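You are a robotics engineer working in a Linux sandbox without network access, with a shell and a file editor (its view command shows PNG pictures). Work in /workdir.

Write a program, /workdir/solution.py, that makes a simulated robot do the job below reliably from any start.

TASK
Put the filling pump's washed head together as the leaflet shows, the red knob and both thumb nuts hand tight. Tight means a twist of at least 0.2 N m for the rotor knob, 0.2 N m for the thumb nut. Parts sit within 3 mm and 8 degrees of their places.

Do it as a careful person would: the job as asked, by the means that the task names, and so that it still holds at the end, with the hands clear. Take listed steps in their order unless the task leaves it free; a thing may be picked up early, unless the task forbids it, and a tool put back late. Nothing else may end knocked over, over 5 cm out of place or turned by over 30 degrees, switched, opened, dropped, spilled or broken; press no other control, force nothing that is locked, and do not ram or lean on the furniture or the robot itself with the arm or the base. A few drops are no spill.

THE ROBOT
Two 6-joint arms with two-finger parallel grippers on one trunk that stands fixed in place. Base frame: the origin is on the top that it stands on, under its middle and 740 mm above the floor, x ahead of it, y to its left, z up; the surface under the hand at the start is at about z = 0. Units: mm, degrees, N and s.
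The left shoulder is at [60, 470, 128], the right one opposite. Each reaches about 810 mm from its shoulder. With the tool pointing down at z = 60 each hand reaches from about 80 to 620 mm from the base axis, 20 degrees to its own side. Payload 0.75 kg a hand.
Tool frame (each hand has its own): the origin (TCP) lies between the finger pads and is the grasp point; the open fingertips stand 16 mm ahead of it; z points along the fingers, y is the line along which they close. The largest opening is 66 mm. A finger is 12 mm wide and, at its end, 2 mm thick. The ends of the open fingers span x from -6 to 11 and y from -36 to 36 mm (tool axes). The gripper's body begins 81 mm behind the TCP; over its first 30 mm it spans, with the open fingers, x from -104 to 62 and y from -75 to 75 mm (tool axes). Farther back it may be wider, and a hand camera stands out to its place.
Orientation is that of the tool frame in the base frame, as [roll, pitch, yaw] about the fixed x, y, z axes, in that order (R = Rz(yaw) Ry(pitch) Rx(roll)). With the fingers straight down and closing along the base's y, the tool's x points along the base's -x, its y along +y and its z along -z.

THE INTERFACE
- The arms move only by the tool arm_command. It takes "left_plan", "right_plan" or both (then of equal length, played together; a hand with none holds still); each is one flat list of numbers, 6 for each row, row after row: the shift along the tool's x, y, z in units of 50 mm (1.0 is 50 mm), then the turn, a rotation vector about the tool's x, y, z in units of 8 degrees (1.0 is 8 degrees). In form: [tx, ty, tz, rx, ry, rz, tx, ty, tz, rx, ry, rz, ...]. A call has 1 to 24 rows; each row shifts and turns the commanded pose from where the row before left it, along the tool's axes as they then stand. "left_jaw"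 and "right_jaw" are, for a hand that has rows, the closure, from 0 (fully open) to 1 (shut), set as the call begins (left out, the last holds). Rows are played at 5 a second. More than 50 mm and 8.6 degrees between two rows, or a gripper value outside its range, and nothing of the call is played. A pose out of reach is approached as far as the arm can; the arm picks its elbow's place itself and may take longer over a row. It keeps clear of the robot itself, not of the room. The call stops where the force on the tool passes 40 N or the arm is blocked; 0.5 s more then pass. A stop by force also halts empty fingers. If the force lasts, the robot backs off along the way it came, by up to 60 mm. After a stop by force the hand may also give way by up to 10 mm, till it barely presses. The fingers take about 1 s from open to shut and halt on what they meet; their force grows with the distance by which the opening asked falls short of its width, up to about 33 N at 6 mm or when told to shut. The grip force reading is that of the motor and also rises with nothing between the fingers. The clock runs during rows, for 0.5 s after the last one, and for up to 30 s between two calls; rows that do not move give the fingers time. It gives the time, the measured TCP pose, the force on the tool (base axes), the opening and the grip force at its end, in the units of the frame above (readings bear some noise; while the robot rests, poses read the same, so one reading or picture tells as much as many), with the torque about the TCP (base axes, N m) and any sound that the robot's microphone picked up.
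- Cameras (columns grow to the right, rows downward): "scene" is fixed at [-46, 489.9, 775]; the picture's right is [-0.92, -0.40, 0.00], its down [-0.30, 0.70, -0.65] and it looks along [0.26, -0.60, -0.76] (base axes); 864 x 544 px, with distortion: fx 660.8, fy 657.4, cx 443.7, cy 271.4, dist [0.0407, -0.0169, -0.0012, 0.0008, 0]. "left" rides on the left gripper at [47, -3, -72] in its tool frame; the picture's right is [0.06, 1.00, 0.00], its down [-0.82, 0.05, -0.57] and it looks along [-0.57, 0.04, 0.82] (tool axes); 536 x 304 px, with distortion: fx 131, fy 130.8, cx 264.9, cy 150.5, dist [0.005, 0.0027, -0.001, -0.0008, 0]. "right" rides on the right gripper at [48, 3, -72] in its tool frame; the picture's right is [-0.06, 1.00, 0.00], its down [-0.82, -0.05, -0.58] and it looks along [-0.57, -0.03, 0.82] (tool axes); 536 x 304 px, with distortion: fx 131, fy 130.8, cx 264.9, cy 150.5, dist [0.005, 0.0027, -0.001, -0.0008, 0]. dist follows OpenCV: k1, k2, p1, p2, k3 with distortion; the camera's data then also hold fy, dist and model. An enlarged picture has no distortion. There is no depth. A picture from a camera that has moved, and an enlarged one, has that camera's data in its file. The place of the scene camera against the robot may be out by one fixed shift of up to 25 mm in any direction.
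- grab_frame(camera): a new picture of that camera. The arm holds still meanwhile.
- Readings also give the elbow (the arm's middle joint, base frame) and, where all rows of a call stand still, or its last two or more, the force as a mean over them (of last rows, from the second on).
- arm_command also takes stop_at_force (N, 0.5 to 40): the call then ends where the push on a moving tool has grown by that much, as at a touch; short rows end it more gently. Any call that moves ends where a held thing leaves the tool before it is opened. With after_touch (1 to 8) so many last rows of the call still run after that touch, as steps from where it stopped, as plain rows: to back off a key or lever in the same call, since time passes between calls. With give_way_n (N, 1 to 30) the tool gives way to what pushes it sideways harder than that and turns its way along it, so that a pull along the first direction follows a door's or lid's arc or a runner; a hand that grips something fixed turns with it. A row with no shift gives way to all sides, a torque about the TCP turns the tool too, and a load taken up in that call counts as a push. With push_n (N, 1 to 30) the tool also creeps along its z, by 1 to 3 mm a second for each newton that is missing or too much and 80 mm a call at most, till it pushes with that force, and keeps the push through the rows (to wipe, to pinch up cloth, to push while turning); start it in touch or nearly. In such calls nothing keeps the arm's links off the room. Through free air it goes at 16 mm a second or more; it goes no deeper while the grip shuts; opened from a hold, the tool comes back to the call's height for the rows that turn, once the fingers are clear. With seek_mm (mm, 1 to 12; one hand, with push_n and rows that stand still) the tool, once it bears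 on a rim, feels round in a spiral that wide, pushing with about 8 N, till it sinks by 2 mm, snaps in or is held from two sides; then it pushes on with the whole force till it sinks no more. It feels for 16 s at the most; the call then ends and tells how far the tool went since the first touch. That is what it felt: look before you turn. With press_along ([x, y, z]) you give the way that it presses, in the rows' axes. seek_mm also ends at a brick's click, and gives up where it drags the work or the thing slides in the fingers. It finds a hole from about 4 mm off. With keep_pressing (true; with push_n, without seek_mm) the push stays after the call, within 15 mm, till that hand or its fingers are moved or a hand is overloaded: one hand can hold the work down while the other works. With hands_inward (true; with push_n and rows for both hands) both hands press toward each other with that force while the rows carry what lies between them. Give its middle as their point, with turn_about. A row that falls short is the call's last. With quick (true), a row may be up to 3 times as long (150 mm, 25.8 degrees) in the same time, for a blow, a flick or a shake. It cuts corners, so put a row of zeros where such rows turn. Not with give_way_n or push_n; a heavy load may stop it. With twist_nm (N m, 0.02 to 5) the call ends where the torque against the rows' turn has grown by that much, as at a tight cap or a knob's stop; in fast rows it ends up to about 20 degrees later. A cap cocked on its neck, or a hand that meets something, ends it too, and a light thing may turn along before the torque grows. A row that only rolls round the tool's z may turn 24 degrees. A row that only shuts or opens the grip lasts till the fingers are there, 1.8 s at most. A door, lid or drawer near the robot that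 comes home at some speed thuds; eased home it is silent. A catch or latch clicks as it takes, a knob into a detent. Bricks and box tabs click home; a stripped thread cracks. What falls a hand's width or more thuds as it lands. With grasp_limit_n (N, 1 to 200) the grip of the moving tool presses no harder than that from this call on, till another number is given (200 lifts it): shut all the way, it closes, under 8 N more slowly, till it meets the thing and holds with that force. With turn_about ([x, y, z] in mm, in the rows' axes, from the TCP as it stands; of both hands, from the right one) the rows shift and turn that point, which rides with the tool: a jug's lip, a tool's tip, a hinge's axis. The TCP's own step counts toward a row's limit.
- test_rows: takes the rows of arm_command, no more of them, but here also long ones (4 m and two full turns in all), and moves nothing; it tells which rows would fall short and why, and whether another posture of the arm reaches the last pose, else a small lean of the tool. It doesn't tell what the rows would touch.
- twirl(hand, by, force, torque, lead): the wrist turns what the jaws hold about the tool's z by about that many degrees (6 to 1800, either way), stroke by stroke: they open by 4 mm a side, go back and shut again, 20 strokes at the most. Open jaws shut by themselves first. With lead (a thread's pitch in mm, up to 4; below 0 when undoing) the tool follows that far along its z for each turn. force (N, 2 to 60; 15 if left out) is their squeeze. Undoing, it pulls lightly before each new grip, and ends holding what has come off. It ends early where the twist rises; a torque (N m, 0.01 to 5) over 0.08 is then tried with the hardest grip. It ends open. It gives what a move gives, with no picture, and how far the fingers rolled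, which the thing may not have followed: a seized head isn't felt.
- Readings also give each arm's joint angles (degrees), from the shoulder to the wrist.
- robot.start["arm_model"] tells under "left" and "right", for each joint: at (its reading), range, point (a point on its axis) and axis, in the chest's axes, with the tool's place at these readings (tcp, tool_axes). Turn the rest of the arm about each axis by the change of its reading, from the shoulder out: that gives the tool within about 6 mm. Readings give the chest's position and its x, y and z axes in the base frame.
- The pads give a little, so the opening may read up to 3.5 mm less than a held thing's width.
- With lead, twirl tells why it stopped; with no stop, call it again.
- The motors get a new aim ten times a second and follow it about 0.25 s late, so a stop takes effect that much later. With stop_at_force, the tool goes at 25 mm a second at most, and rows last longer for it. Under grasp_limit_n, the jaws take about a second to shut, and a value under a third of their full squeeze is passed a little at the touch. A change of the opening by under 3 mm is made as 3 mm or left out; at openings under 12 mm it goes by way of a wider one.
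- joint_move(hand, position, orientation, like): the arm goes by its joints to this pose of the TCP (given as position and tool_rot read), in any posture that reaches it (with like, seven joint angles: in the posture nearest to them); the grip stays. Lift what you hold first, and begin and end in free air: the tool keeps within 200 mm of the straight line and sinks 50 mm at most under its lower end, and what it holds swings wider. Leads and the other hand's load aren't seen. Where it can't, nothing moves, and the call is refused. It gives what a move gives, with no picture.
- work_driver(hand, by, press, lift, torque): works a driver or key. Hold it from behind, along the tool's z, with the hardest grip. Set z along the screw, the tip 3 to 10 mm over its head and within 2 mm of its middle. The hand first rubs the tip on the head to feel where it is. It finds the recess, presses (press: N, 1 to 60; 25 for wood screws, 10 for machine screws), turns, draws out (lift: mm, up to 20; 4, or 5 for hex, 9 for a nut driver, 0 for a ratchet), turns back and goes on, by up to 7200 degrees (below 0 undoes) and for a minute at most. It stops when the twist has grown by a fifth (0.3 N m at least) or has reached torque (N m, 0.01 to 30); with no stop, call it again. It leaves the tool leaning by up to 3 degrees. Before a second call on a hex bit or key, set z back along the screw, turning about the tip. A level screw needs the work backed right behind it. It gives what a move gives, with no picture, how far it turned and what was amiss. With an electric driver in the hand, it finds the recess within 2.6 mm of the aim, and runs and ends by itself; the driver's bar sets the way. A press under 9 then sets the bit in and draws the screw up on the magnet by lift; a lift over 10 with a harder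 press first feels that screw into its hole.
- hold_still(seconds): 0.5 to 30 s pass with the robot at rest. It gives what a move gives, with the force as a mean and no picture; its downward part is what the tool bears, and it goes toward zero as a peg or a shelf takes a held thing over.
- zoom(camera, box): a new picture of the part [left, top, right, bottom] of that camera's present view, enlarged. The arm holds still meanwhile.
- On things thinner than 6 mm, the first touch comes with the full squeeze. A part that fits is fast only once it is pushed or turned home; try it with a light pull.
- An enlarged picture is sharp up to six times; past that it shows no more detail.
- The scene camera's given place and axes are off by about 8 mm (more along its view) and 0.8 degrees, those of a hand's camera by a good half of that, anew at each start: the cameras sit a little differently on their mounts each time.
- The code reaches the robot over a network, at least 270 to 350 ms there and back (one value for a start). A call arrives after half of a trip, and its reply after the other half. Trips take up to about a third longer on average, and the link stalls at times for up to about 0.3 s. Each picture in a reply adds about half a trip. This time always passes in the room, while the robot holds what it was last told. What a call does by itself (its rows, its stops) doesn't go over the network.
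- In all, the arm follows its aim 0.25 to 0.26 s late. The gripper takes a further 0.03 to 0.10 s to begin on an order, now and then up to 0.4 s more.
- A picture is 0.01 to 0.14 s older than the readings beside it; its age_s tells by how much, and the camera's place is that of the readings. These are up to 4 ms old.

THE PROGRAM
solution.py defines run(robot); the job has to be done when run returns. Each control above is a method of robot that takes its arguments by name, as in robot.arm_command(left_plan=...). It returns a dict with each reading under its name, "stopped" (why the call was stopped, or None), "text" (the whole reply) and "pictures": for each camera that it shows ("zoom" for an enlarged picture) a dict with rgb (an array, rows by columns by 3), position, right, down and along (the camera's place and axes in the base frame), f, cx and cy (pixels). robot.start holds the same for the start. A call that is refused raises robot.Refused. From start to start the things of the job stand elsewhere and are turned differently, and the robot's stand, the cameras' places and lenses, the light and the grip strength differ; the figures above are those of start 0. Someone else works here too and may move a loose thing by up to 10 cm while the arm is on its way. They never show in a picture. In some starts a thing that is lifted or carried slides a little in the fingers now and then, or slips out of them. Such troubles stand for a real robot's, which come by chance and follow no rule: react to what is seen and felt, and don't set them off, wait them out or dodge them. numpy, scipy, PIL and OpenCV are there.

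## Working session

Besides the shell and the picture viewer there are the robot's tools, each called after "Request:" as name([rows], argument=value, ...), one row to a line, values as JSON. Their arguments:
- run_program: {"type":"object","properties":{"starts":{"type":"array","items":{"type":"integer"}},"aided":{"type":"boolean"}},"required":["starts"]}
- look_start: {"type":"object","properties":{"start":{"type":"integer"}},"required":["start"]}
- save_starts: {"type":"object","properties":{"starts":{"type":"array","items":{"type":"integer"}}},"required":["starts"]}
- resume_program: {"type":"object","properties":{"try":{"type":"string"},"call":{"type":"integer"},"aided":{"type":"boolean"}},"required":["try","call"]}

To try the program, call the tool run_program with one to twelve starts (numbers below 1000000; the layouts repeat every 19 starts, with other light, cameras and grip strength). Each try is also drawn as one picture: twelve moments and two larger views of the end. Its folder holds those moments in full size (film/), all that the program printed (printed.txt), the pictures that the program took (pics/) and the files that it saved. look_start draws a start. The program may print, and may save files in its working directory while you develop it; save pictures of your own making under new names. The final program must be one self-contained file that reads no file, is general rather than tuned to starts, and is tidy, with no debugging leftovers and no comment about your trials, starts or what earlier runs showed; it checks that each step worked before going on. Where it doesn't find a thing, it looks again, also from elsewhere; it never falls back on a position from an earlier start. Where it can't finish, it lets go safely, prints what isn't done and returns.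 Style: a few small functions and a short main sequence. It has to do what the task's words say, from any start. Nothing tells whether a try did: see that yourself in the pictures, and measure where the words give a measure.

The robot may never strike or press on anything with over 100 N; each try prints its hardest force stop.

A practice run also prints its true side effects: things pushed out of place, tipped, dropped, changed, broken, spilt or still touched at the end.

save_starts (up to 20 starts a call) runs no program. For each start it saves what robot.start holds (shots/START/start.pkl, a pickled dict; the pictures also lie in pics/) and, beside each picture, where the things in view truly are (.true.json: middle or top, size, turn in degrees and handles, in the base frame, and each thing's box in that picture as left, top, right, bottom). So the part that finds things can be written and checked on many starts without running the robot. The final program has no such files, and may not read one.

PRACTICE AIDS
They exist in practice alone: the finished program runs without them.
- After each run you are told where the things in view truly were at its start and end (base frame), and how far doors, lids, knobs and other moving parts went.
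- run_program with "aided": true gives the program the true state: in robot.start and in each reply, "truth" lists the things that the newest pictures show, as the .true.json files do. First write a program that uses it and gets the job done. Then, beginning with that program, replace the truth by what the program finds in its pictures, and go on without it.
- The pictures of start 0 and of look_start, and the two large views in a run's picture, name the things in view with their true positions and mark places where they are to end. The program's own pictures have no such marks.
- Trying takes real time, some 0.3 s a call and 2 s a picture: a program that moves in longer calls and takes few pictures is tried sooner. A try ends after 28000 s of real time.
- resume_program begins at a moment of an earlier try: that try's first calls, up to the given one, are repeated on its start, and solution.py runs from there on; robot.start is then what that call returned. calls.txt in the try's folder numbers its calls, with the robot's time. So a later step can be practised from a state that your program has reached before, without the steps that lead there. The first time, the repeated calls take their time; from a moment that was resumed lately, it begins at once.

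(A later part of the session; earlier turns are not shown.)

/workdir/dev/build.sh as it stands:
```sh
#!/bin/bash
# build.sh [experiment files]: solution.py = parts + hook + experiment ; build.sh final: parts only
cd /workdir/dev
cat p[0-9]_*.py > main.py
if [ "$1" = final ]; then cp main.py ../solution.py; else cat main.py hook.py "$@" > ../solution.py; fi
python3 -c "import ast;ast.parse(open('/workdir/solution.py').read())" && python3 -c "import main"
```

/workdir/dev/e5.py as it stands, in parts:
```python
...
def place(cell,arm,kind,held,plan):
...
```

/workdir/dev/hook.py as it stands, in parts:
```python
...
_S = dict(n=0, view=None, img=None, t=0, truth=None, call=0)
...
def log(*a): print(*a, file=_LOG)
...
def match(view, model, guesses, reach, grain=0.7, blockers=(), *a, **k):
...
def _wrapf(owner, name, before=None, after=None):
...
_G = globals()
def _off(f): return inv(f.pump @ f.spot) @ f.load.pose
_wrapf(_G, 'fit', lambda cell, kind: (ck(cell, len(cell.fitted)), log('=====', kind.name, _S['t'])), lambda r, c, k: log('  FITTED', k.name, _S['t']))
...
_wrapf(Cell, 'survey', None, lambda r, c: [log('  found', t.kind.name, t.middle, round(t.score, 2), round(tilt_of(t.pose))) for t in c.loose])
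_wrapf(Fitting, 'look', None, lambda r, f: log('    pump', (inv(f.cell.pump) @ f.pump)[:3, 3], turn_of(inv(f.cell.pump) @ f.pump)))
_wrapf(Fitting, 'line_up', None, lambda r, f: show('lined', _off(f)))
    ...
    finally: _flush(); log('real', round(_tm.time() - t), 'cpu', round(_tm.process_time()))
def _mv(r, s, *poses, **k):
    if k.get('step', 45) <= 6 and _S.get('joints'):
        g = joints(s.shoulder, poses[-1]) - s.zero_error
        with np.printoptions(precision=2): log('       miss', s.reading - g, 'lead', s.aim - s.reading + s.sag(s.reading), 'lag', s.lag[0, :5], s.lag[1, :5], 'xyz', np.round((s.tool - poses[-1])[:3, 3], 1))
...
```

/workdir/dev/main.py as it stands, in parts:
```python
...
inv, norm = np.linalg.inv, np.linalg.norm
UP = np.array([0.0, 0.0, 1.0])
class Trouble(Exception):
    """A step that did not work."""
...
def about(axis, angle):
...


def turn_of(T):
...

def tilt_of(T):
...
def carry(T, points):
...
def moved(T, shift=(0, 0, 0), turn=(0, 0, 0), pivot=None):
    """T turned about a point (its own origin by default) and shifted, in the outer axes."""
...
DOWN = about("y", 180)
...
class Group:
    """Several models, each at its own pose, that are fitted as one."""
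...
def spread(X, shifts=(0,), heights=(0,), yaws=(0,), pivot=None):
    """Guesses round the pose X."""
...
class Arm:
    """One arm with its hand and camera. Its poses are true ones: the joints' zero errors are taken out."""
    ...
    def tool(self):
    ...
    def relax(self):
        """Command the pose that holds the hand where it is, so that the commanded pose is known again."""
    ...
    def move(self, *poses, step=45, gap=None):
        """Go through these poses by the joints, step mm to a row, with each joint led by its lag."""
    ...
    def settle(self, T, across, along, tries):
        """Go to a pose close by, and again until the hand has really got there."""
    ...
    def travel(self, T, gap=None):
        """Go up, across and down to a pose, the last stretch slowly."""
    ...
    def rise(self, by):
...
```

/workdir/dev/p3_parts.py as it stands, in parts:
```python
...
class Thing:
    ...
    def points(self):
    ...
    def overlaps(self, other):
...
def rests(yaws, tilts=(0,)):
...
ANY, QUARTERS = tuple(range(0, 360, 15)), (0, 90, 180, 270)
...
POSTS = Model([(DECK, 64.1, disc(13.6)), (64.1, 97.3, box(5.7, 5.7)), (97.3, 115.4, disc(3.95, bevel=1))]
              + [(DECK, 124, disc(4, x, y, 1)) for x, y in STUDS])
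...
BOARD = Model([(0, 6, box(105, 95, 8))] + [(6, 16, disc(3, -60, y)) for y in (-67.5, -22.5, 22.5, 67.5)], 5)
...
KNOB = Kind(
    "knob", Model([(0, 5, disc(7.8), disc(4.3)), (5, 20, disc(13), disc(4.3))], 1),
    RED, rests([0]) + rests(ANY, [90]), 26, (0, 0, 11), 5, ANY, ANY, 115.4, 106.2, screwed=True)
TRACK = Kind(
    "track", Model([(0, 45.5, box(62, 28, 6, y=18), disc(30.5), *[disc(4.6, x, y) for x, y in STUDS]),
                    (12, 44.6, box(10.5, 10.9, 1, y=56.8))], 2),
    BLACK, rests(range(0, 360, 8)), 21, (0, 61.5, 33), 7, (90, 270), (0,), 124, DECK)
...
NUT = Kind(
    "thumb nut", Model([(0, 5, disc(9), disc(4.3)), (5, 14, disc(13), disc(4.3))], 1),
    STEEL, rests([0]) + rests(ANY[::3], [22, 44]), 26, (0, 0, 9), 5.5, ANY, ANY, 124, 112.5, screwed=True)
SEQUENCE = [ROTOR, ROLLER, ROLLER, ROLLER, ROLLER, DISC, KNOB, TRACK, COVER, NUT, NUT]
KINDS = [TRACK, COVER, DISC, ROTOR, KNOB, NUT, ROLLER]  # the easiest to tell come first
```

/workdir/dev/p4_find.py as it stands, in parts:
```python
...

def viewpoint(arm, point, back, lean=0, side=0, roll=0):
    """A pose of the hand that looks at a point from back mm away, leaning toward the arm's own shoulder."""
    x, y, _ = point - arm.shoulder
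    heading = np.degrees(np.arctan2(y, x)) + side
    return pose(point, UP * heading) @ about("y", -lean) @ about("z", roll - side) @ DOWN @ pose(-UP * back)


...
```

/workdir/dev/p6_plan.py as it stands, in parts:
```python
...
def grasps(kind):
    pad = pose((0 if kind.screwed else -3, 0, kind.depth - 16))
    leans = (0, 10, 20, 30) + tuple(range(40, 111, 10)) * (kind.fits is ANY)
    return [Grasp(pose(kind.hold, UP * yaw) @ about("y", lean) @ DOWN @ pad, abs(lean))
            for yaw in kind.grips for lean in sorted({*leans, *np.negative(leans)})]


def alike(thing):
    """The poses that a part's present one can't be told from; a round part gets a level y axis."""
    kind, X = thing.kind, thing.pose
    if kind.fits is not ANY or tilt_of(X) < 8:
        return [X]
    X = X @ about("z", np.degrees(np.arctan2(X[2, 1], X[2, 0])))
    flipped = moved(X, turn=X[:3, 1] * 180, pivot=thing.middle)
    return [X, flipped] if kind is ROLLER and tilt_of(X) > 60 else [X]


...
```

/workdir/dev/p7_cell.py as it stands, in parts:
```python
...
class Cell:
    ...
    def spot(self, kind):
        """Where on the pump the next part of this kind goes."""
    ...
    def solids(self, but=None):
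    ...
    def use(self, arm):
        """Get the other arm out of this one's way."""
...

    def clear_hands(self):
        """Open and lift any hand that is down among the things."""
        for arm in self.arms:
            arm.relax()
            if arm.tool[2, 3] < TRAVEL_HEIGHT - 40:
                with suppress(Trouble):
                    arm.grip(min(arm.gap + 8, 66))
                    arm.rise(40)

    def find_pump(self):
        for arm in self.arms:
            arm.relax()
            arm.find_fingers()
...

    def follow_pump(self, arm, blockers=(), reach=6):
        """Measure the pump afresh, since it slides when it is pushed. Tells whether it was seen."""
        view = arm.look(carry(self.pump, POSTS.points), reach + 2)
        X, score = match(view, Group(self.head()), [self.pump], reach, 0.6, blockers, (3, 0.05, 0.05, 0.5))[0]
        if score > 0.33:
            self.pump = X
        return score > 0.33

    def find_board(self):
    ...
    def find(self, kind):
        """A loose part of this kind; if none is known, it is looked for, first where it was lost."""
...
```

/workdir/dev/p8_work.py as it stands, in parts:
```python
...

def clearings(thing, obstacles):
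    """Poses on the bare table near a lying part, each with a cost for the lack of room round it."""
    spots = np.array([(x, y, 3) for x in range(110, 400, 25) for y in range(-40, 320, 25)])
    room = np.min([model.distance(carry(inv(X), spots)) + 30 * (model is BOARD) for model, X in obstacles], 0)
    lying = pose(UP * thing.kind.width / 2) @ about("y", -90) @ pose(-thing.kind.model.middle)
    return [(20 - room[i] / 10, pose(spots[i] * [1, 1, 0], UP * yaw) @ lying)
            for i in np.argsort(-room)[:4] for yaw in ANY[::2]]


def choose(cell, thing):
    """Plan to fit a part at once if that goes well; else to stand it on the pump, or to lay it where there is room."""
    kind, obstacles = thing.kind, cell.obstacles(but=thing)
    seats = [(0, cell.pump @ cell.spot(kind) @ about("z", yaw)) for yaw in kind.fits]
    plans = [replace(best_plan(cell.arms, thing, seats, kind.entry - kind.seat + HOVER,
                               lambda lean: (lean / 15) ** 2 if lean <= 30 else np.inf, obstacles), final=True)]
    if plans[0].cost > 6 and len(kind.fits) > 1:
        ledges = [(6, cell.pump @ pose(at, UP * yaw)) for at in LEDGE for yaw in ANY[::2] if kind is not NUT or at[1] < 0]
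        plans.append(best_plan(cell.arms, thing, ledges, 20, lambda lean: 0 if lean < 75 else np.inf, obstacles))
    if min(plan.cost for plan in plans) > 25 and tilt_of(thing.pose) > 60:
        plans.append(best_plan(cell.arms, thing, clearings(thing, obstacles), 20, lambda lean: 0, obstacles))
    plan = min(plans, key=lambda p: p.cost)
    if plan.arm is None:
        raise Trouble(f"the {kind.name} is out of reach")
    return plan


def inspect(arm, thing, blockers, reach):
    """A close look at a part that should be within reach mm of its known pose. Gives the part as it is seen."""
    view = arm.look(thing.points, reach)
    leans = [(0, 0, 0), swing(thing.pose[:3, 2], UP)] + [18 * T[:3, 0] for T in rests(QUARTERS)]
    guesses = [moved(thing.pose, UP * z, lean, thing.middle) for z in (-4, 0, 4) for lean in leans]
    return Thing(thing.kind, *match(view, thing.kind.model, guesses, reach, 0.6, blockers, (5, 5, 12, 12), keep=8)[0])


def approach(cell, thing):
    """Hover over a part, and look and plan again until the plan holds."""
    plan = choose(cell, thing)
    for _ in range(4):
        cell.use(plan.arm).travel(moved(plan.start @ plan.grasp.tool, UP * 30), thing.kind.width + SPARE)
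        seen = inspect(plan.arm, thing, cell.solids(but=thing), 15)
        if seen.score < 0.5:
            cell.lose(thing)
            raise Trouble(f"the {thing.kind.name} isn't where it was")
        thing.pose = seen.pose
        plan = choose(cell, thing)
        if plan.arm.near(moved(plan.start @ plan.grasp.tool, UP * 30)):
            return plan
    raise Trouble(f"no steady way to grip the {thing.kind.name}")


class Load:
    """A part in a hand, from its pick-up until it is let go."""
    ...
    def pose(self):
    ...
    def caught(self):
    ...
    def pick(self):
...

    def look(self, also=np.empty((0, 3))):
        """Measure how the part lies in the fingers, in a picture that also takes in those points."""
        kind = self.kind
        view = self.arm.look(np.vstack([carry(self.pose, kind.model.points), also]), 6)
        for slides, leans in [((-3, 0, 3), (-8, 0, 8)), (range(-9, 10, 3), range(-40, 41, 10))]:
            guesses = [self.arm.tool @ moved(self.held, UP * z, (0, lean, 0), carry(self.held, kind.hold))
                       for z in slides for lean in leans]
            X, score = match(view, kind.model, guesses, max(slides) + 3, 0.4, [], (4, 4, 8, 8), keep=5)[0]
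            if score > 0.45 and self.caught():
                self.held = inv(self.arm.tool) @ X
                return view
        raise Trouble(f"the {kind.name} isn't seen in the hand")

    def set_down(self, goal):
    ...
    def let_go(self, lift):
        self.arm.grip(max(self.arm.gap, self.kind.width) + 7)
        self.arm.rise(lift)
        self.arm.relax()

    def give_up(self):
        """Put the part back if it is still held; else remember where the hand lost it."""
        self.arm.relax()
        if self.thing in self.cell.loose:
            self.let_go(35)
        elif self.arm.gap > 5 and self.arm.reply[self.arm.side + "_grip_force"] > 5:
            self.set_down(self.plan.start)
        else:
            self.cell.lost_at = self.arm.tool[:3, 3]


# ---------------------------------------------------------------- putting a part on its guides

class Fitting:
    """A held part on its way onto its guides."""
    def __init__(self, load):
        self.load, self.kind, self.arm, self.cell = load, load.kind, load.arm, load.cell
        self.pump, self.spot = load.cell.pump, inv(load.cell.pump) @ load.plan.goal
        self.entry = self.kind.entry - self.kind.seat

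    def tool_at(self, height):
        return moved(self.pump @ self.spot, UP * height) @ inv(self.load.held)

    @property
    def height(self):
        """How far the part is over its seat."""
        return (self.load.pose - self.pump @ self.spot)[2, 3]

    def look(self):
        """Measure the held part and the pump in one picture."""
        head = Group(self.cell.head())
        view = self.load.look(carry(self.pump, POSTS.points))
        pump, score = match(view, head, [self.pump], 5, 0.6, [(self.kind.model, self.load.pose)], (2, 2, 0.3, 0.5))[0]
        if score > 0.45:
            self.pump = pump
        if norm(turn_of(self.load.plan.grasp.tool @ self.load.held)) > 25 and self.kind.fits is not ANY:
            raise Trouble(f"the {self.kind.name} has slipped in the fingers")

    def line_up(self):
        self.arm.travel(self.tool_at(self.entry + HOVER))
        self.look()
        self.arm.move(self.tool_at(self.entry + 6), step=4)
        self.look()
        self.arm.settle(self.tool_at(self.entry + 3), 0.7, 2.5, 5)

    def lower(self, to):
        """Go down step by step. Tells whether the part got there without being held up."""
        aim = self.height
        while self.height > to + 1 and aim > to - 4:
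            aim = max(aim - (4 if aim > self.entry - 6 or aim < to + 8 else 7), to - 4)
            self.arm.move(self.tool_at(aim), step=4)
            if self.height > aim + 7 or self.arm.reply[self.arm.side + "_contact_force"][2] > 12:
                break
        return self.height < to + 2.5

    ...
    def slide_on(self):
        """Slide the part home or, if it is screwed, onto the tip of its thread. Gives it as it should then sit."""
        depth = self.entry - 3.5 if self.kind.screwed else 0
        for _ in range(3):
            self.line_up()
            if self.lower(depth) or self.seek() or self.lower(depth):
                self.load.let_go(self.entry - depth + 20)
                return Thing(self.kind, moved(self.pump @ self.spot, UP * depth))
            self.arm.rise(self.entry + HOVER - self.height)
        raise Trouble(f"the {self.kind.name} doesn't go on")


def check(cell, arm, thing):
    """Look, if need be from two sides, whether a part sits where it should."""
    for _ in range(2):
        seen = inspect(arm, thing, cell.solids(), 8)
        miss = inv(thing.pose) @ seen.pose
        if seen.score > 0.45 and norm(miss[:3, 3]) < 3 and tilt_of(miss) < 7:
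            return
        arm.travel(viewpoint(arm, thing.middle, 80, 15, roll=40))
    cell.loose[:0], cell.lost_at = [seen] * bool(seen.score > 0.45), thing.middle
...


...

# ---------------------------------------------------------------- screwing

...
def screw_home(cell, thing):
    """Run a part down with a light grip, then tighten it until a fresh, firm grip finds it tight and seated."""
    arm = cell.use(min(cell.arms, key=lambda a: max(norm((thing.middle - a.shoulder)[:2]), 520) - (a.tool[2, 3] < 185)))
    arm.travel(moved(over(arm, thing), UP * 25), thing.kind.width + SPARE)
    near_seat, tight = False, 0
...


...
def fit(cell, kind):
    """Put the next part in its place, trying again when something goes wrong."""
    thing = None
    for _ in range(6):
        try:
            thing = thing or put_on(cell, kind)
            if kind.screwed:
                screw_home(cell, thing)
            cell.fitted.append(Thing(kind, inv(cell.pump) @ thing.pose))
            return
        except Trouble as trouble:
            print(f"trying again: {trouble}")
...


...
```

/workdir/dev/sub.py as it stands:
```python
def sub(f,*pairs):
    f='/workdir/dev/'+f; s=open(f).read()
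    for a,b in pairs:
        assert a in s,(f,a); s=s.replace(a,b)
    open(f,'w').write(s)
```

```bash
cd /workdir/dev; cat > /tmp/ed.py <<'E'
import sys; sys.path.insert(0,'/workdir/dev')
from sub import sub
sub('p3_parts.py',
('RED, rests([0]) + rests(ANY, [90]),','RED, rests([0], [0, 180]) + rests(ANY, [90]),'),
('STEEL, rests([0]) + rests(ANY[::3], [22, 44]),','STEEL, rests([0], [0, 180]) + rests(ANY[::3], [22, 44]) + rests(ANY[::2], [90]),'))
sub('p6_plan.py',
('tuple(range(40, 111, 10))','tuple(range(40, 151, 10))'),
('if kind.fits is not ANY or tilt_of(X) < 8:','if kind.fits is not ANY or not 8 < tilt_of(X) < 172:'))
sub('p7_cell.py',
('''    def follow_pump(self, arm, blockers=(), reach=6):
        """Measure the pump afresh, since it slides when it is pushed. Tells whether it was seen."""
        view = arm.look(carry(self.pump, POSTS.points), reach + 2)
        X, score = match(view, Group(self.head()), [self.pump], reach, 0.6, blockers, (3, 0.05, 0.05, 0.5))[0]
        if score > 0.33:
            self.pump = X
        return score > 0.33
''','''    def follow_pump(self, arm, blockers=()):
        """Measure the pump afresh, since it slides when it is pushed."""
        view = arm.look(carry(self.pump, POSTS.points), 8)
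        guesses = spread(self.pump, yaws=(-3, 0, 3))
        X, score = match(view, Group(self.head()), guesses, 12, 0.6, blockers, (3, 0.05, 0.05, 1))[0]
        if score > 0.33:
            self.pump = X
'''),
('''    def clear_hands(self):''','''    def handiest(self, point):
        """The arm that reaches a point with ease; if both do, the one that is down there already."""
        return self.use(min(self.arms, key=lambda arm: max(norm((point - arm.shoulder)[:2]), 520) - (arm.tool[2, 3] < 185)))

    def clear_hands(self):'''))
sub('p8_work.py',
('''def clearings(thing, obstacles):
    """Poses on the bare table near a lying part, each with a cost for the lack of room round it."""''',
'''def clearings(arm, thing, obstacles):
    """Where a part can lie on the bare table with its top toward the arm, each with a cost for the lack of room."""'''),
('''    return [(20 - room[i] / 10, pose(spots[i] * [1, 1, 0], UP * yaw) @ lying)
            for i in np.argsort(-room)[:4] for yaw in ANY[::2]]''',
'''    return [(20 - room[i] / 10, pose(spots[i] * [1, 1, 0], UP * (heading(arm, spots[i]) + yaw)) @ lying)
            for i in np.argsort(-room)[:4] for yaw in (-30, 0, 30)]'''),
('clearings(thing, obstacles), 20,','clearings(cell.arms[1], thing, obstacles), 20,'),
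('''    guesses = [moved(thing.pose, UP * z, lean, thing.middle) for z in (-4, 0, 4) for lean in leans]
''','''    guesses = [moved(thing.pose, UP * z, lean, thing.middle) for z in (-4, 0, 4) for lean in leans]
    if thing.kind.screwed and tilt_of(thing.pose) > 60:
        guesses += [X @ moved(pose(), turn=(180, 0, 0), pivot=thing.kind.hold) for X in guesses]
'''),
('if seen.score < 0.5:','if seen.score < 0.43:'),
('''    def look(self, also=np.empty((0, 3))):
        """Measure how the part lies in the fingers, in a picture that also takes in those points."""
        kind = self.kind
        view = self.arm.look(np.vstack([carry(self.pose, kind.model.points), also]), 6)
        for slides, leans in [((-3, 0, 3), (-8, 0, 8)), (range(-9, 10, 3), range(-40, 41, 10))]:
            guesses = [self.arm.tool @ moved(self.held, UP * z, (0, lean, 0), carry(self.held, kind.hold))
                       for z in slides for lean in leans]
            X, score = match(view, kind.model, guesses, max(slides) + 3, 0.4, [], (4, 4, 8, 8), keep=5)[0]
            if score > 0.45 and self.caught():
                self.held = inv(self.arm.tool) @ X
                return view
        raise Trouble(f"the {kind.name} isn't seen in the hand")
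''','''    def look(self):
        """Measure how the part lies in the fingers; if it isn't plainly as it was, it is looked for more widely."""
        kind, fits = self.kind, []
        view = self.arm.look(carry(self.pose, kind.model.points), 6)
        for slides, leans in [((-3, 0, 3), (-8, 0, 8)), (range(-9, 10, 3), range(-40, 41, 10))]:
            guesses = [self.arm.tool @ moved(self.held, UP * z, (0, lean, 0), carry(self.held, kind.hold))
                       for z in slides for lean in leans]
            if not fits or fits[0][1] < 0.55:
                fits += match(view, kind.model, guesses, max(slides) + 3, 0.4, [], (4, 4, 8, 8), keep=5)
        X, score = max(fits, key=lambda fit: fit[1])
        if score < 0.35 or not self.caught():
            raise Trouble(f"the {kind.name} isn't seen in the hand")
        self.held = inv(self.arm.tool) @ X
'''),
('''        self.pump, self.spot = load.cell.pump, inv(load.cell.pump) @ load.plan.goal
        self.entry = self.kind.entry - self.kind.seat

    def tool_at(self, height):
        return moved(self.pump @ self.spot, UP * height) @ inv(self.load.held)
''','''        self.spot, self.entry = inv(load.cell.pump) @ load.plan.goal, self.kind.entry - self.kind.seat

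    def tool_at(self, height):
        return moved(self.cell.pump @ self.spot, UP * height) @ inv(self.load.held)
'''),
('(self.load.pose - self.pump @ self.spot)[2, 3]','(self.load.pose - self.cell.pump @ self.spot)[2, 3]'),
('''        """Measure the held part and the pump in one picture."""
        head = Group(self.cell.head())
        view = self.load.look(carry(self.pump, POSTS.points))
        pump, score = match(view, head, [self.pump], 5, 0.6, [(self.kind.model, self.load.pose)], (2, 2, 0.3, 0.5))[0]
        if score > 0.45:
            self.pump = pump
''','''        """Measure the held part and the pump from one place."""
        self.load.look()
        self.cell.follow_pump(self.arm, [(self.kind.model, self.load.pose)])
'''),
('''        self.arm.move(self.tool_at(self.entry + 6), step=4)
        self.look()
        self.arm.settle(self.tool_at(self.entry + 3), 0.7, 2.5, 5)
''','''        self.arm.move(self.tool_at(self.entry + 7), step=4)
        self.look()
        self.arm.settle(self.tool_at(self.entry + 4), 0.7, 2.5, 5)
'''),
('''        while self.height > to + 1 and aim > to - 4:
            aim = max(aim - (4 if aim > self.entry - 6 or aim < to + 8 else 7), to - 4)
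            self.arm.move(self.tool_at(aim), step=4)
            if self.height > aim + 7 or self.arm.reply[self.arm.side + "_contact_force"][2] > 12:
                break
''','''        with suppress(Trouble):
            while self.height > to + 1 and aim > to - 4:
                aim = max(aim - (4 if aim > self.entry - 6 or aim < to + 8 else 7), to - 4)
                self.arm.move(self.tool_at(aim), step=10)
                if self.height > aim + 7 or self.arm.reply[self.arm.side + "_contact_force"][2] > 12:
                    break
'''),
('''        """Slide the part home or, if it is screwed, onto the tip of its thread. Gives it as it should then sit."""
        depth = self.entry - 3.5 if self.kind.screwed else 0''','''        """Slide the part home or, if it is screwed, onto the tip of its thread, and let go of it."""
        depth = self.entry - 3.8 if self.kind.screwed else 0'''),
('''                self.load.let_go(self.entry - depth + 20)
                return Thing(self.kind, moved(self.pump @ self.spot, UP * depth))
''','''                return self.load.let_go(self.entry - depth + 20)
'''),
('''    arm = cell.use(min(cell.arms, key=lambda a: max(norm((thing.middle - a.shoulder)[:2]), 520) - (a.tool[2, 3] < 185)))
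''','''    arm = cell.handiest(thing.middle)
'''),
('''    thing = None
    for _ in range(6):
        try:
            thing = thing or put_on(cell, kind)
            if kind.screwed:
                screw_home(cell, thing)
            cell.fitted.append(Thing(kind, inv(cell.pump) @ thing.pose))
            return
''','''    for attempt in range(8):
        try:
            thing = attempt and check(cell, kind) or check(cell, kind, put_on(cell, kind))
            if not thing:
                raise Trouble(f"the {kind.name} doesn't sit in its place")
            if kind.screwed:
                screw_home(cell, thing)
            cell.fitted.append(Thing(kind, cell.spot(kind)))
            return
'''))
s=open('/workdir/dev/p8_work.py').read()
a=s.index('def check('); b=s.index('# ---------------------------------------------------------------- screwing')
s=s[:a]+'''def check(cell, kind, arm=None):
    """The next part of a kind, if it is seen on its guides: by a hand that is there already, or from two sides."""
    thread = (kind.entry - kind.seat) * kind.screwed
    for roll in [None] * bool(arm) + [40, -40]:
        middle = carry(cell.pump @ cell.spot(kind), kind.model.middle)
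        if roll:
            arm = cell.handiest(middle)
            arm.travel(viewpoint(arm, middle, 100, 15, roll=roll))
        halfway = cell.spot(kind) @ pose(UP * thread / 2)
        cell.follow_pump(arm, [(kind.model, cell.pump @ halfway)])
        meant = Thing(kind, cell.pump @ halfway)
        cell.loose = [thing for thing in cell.loose if not (thing.kind is kind and thing.overlaps(meant))]
        seen = inspect(arm, meant, cell.solids(), 8)
        miss = inv(meant.pose) @ seen.pose
        if seen.score > 0.45 and norm(miss[:2, 3]) < 3 and abs(miss[2, 3]) < 3 + thread / 2 and norm(turn_of(miss)) < 7:
            return seen
    cell.loose[:0] = [seen] * bool(seen.score > 0.55)
    return None


def put_on(cell, kind):
    """Fetch a part, changing the grip on it as often as needed, and put it on the pump. Gives the arm that did it."""
    for _ in range(5):
        thing = cell.find(kind)
        if kind is TRACK:  # once held, it hides the pump
            plan = choose(cell, thing)
            cell.use(plan.arm).travel(moved(plan.goal @ plan.grasp.tool, UP * 90))
            cell.follow_pump(plan.arm)
        load = Load(cell, thing, approach(cell, thing))
        try:
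            load.pick()
            if load.plan.final:
                Fitting(load).slide_on()
                return load.arm
            load.set_down(load.plan.goal)
        except Trouble:
            load.give_up()
            raise
    raise Trouble(f"no good grip on the {kind.name}")


'''+s[b:]
open('/workdir/dev/p8_work.py','w').write(s)
sub('p8_work.py',('''        self.arm.rise(lift)
        self.arm.relax()
''','''        self.cell.lost_at = self.arm.tool[:3, 3]
        self.arm.rise(lift)
        self.arm.relax()
'''))
sub('p4_find.py',('''def viewpoint(arm, point, back, lean=0, side=0, roll=0):
    """A pose of the hand that looks at a point from back mm away, leaning toward the arm's own shoulder."""
    x, y, _ = point - arm.shoulder
    heading = np.degrees(np.arctan2(y, x)) + side
    return pose(point, UP * heading) @ about("y", -lean) @ about("z", roll - side) @ DOWN @ pose(-UP * back)
''','''def heading(arm, point):
    x, y, _ = point - arm.shoulder
    return np.degrees(np.arctan2(y, x))


def viewpoint(arm, point, back, lean=0, side=0, roll=0):
    """A pose of the hand that looks at a point from back mm away, leaning toward the arm's own shoulder."""
    facing = pose(point, UP * (heading(arm, point) + side))
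    return facing @ about("y", -lean) @ about("z", roll - side) @ DOWN @ pose(-UP * back)
'''))
sub('hook.py',
("def _off(f): return inv(f.pump @ f.spot) @ f.load.pose","def _off(f): return inv(f.cell.pump @ f.spot) @ f.load.pose"),
("_wrapf(Fitting, 'look', None, lambda r, f: log('    pump', (inv(f.cell.pump) @ f.pump)[:3, 3], turn_of(inv(f.cell.pump) @ f.pump)))",
 "_wrapf(Cell, 'follow_pump', lambda c, *a: _S.update(old=c.pump), lambda r, c, arm, *a: log('    pump', arm.side, (inv(_S['old']) @ c.pump)[:3, 3], round(turn_of(inv(_S['old']) @ c.pump)[2], 1), 'z', round(c.pump[2, 3], 1)))\n"
 "_wrapf(_G, 'check', None, lambda r, c, k, *a: log('  CHECK', k.name, r and ((inv(c.pump @ c.spot(k)) @ r.pose)[:3, 3], round(r.score, 2), round(tilt_of(r.pose), 1))))"),
("def _mv(r, s, *poses, **k):\n","def _mv(r, s, *poses, **k):\n    if k.get('step', 45) <= 6 and norm((s.tool - poses[-1])[:3, 3]) > 7: log('    BIGMISS', s.side, (s.tool - poses[-1])[:3, 3])\n"))
E
python3 /tmp/ed.py; cd ..; dev/build.sh; cat > /tmp/a.py <<'E'
import sys,re; sys.path.insert(0,'/workdir/dev')
from off import *
class R: start={}
import types
st=pickle.load(open('/workdir/runs/020_start18/ck_6.pkl','rb')); K={k.name:k for k in KINDS}
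cell=Cell.__new__(Cell); cell.arms=[]
for d in st['arms']:
    a=Arm.__new__(Arm); a.__dict__.update(d); cell.arms.append(a)
cell.pump=st['pump']; cell.board=[(BOARD,X) for X in st['board']]; cell.loose=[Thing(K[n],X) for n,X in st['loose']]; cell.fitted=[Thing(K[n],X) for n,X in st['fitted']]
def chain(th):
    out=[]
    for i in range(5):
        t=time.time(); p=choose(cell,th); out.append(f'{p.arm.side} lean {p.grasp.lean} cost {p.cost:.1f} -> {p.goal[:3,3].round()} tilt {tilt_of(p.goal):.0f} ({time.time()-t:.1f}s)')
        if p.final: break
        th.pose=p.goal
    print(*out,sep=' | ')
th=[t for t in cell.loose if t.kind is KNOB][0]
th.pose=pose((118.1,332.1,11.5),UP*-161.2)@about('x',90)@pose((0,0,-10)); chain(th)
th.pose=pose((118.1,332.1,11.5),UP*(-161.2+180))@about('x',90)@pose((0,0,-10)); chain(th)
for at in [(250,200,6),(300,50,0),(250,-200,6),(200,60,62.5)]:
    th.pose=pose(at)@pose((0,0,20))@about('x',180); chain(th)
th=[t for t in cell.loose if t.kind is NUT][0]
for at in [(250,200,6),(300,50,0),(250,-200,6),(200,60,62.5)]:
    th.pose=pose(at)@pose((0,0,14))@about('x',180); chain(th)
E
python3 /tmp/a.py
```

```text
left lean 100 cost 15.3 -> [310.  50.  13.] tilt 90 (0.7s) | left lean 60 cost 13.6 -> [164.  58.  62.] tilt 0 (0.4s) | right lean 0 cost 0.0 -> [171.   2. 106.] tilt 0 (0.4s)
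left lean 60 cost 11.7 -> [219.  65.  62.] tilt 0 (0.5s) | left lean 0 cost 0.0 -> [171.   2. 106.] tilt 0 (0.4s)
left lean 130 cost 351.8 -> [311.  75.  13.] tilt 90 (0.8s) | left lean 60 cost 12.0 -> [219.  65.  62.] tilt 0 (0.5s) | left lean 0 cost 0.0 -> [171.   2. 106.] tilt 0 (0.4s)
left lean 130 cost 502.3 -> [311.  75.  13.] tilt 90 (0.9s) | left lean 60 cost 12.0 -> [219.  65.  62.] tilt 0 (0.5s) | left lean 0 cost 0.0 -> [171.   2. 106.] tilt 0 (0.4s)
right lean 130 cost 700.5 -> [311.  75.  13.] tilt 90 (0.9s) | left lean 60 cost 12.0 -> [219.  65.  62.] tilt 0 (0.4s) | left lean 0 cost 0.0 -> [171.   2. 106.] tilt 0 (0.4s)
left lean 110 cost 54.1 -> [311.  75.  13.] tilt 90 (0.9s) | left lean 60 cost 12.0 -> [219.  65.  62.] tilt 0 (0.5s) | left lean 0 cost 0.0 -> [171.   2. 106.] tilt 0 (0.5s)
left lean 130 cost 399.7 -> [310.  78.  13.] tilt 90 (0.8s) | left lean 60 cost 13.0 -> [219.  65.  62.] tilt 0 (0.4s) | left lean 0 cost 0.0 -> [122. -10. 112.] tilt 0 (0.5s)
left lean 130 cost 586.9 -> [310.  78.  13.] tilt 90 (0.9s) | left lean 60 cost 13.0 -> [219.  65.  62.] tilt 0 (0.4s) | left lean 0 cost 0.0 -> [122. -10. 112.] tilt 0 (0.5s)
right lean 130 cost 733.7 -> [310.  78.  13.] tilt 90 (0.9s) | left lean 60 cost 13.0 -> [219.  65.  62.] tilt 0 (0.4s) | left lean 0 cost 0.0 -> [122. -10. 112.] tilt 0 (0.5s)
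left lean 110 cost 94.4 -> [310.  78.  13.] tilt 90 (0.9s) | left lean 60 cost 13.0 -> [219.  65.  62.] tilt 0 (0.4s) | left lean 0 cost 0.0 -> [122. -10. 112.] tilt 0 (0.5s)
```

```bash
cd /workdir/dev; python3 - <<'E'
from sub import sub
sub('p8_work.py',('''    return [(20 - room[i] / 10, pose(''','''    return [(20 - room[i] / 10 + abs(yaw) / 30, pose('''),('for yaw in (-30, 0, 30)]','for yaw in range(-90, 91, 30)]'))
E
cd ..; dev/build.sh; python3 /tmp/a.py
```

```text
left lean 100 cost 16.3 -> [310.  50.  13.] tilt 90 (0.8s) | left lean 60 cost 13.6 -> [164.  58.  62.] tilt 0 (0.5s) | right lean 0 cost 0.0 -> [171.   2. 106.] tilt 0 (0.5s)
left lean 60 cost 11.7 -> [219.  65.  62.] tilt 0 (0.5s) | left lean 0 cost 0.0 -> [171.   2. 106.] tilt 0 (0.4s)
left lean 140 cost 325.7 -> [320.  35.  13.] tilt 90 (1.1s) | left lean 80 cost 16.0 -> [310.  25.  13.] tilt 90 (1.2s) | left lean 80 cost 16.3 -> [311.  75.  13.] tilt 90 (0.9s) | left lean 60 cost 12.0 -> [219.  65.  62.] tilt 0 (0.5s) | left lean 0 cost 0.0 -> [171.   2. 106.] tilt 0 (0.4s)
left lean 140 cost 339.2 -> [320.  35.  13.] tilt 90 (1.1s) | left lean 80 cost 16.0 -> [310.  25.  13.] tilt 90 (1.1s) | left lean 80 cost 16.3 -> [311.  75.  13.] tilt 90 (0.8s) | left lean 60 cost 12.0 -> [219.  65.  62.] tilt 0 (0.4s) | left lean 0 cost 0.0 -> [171.   2. 106.] tilt 0 (0.4s)
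right lean 130 cost 701.5 -> [311.  75.  13.] tilt 90 (1.2s) | left lean 60 cost 12.0 -> [219.  65.  62.] tilt 0 (0.4s) | left lean 0 cost 0.0 -> [171.   2. 106.] tilt 0 (0.4s)
left lean 110 cost 55.1 -> [311.  75.  13.] tilt 90 (1.4s) | left lean 60 cost 12.0 -> [219.  65.  62.] tilt 0 (0.4s) | left lean 0 cost 0.0 -> [171.   2. 106.] tilt 0 (0.4s)
left lean 140 cost 287.5 -> [317.  35.  13.] tilt 90 (1.0s) | left lean 80 cost 16.0 -> [310.  53.  13.] tilt 90 (1.1s) | left lean 60 cost 14.5 -> [219.  65.  62.] tilt 0 (0.4s) | left lean 0 cost 0.0 -> [122. -10. 112.] tilt 0 (0.4s)
left lean 140 cost 341.6 -> [317.  35.  13.] tilt 90 (1.0s) | left lean 80 cost 16.0 -> [310.  53.  13.] tilt 90 (1.1s) | left lean 60 cost 14.5 -> [219.  65.  62.] tilt 0 (0.3s) | left lean 0 cost 0.0 -> [122. -10. 112.] tilt 0 (0.4s)
right lean 130 cost 734.7 -> [310.  78.  13.] tilt 90 (1.1s) | left lean 60 cost 13.0 -> [219.  65.  62.] tilt 0 (0.4s) | left lean 0 cost 0.0 -> [122. -10. 112.] tilt 0 (0.4s)
left lean 110 cost 95.4 -> [310.  78.  13.] tilt 90 (1.2s) | left lean 60 cost 13.0 -> [219.  65.  62.] tilt 0 (0.3s) | left lean 0 cost 0.0 -> [122. -10. 112.] tilt 0 (0.4s)
```

```bash
cd /workdir/dev; python3 - <<'E'
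from sub import sub
sub('p8_work.py',('''    return [(20 - room[i] / 10 + abs(yaw) / 30, pose(''','''    return [(20 - room[i] / 10, pose('''),('for yaw in range(-90, 91, 30)]','for yaw in (-30, 0, 30)]'),
('    if plan.arm is None:','    if plan.cost > 150:'))
E
cd ..; dev/build.sh; python3 -m pyflakes solution.py 2>/dev/null | head; cat dev/sum.sh
```

```text
#!/bin/bash
# sum.sh RUN : one-glance summary of each start of a run
for d in /workdir/runs/$1_start*; do echo "--- $(basename $d)"; grep -E 'TROUBLE|FITTED|SOUGHT|TWIST|GIVE|Error|^real' $d/log.txt | sed -E 's/ +/ /g; s/FITTED (thumb )?//; s/SOUGHT.*/SOUGHT/' | cut -c1-110 | tr '\n' ';'; echo; done
```

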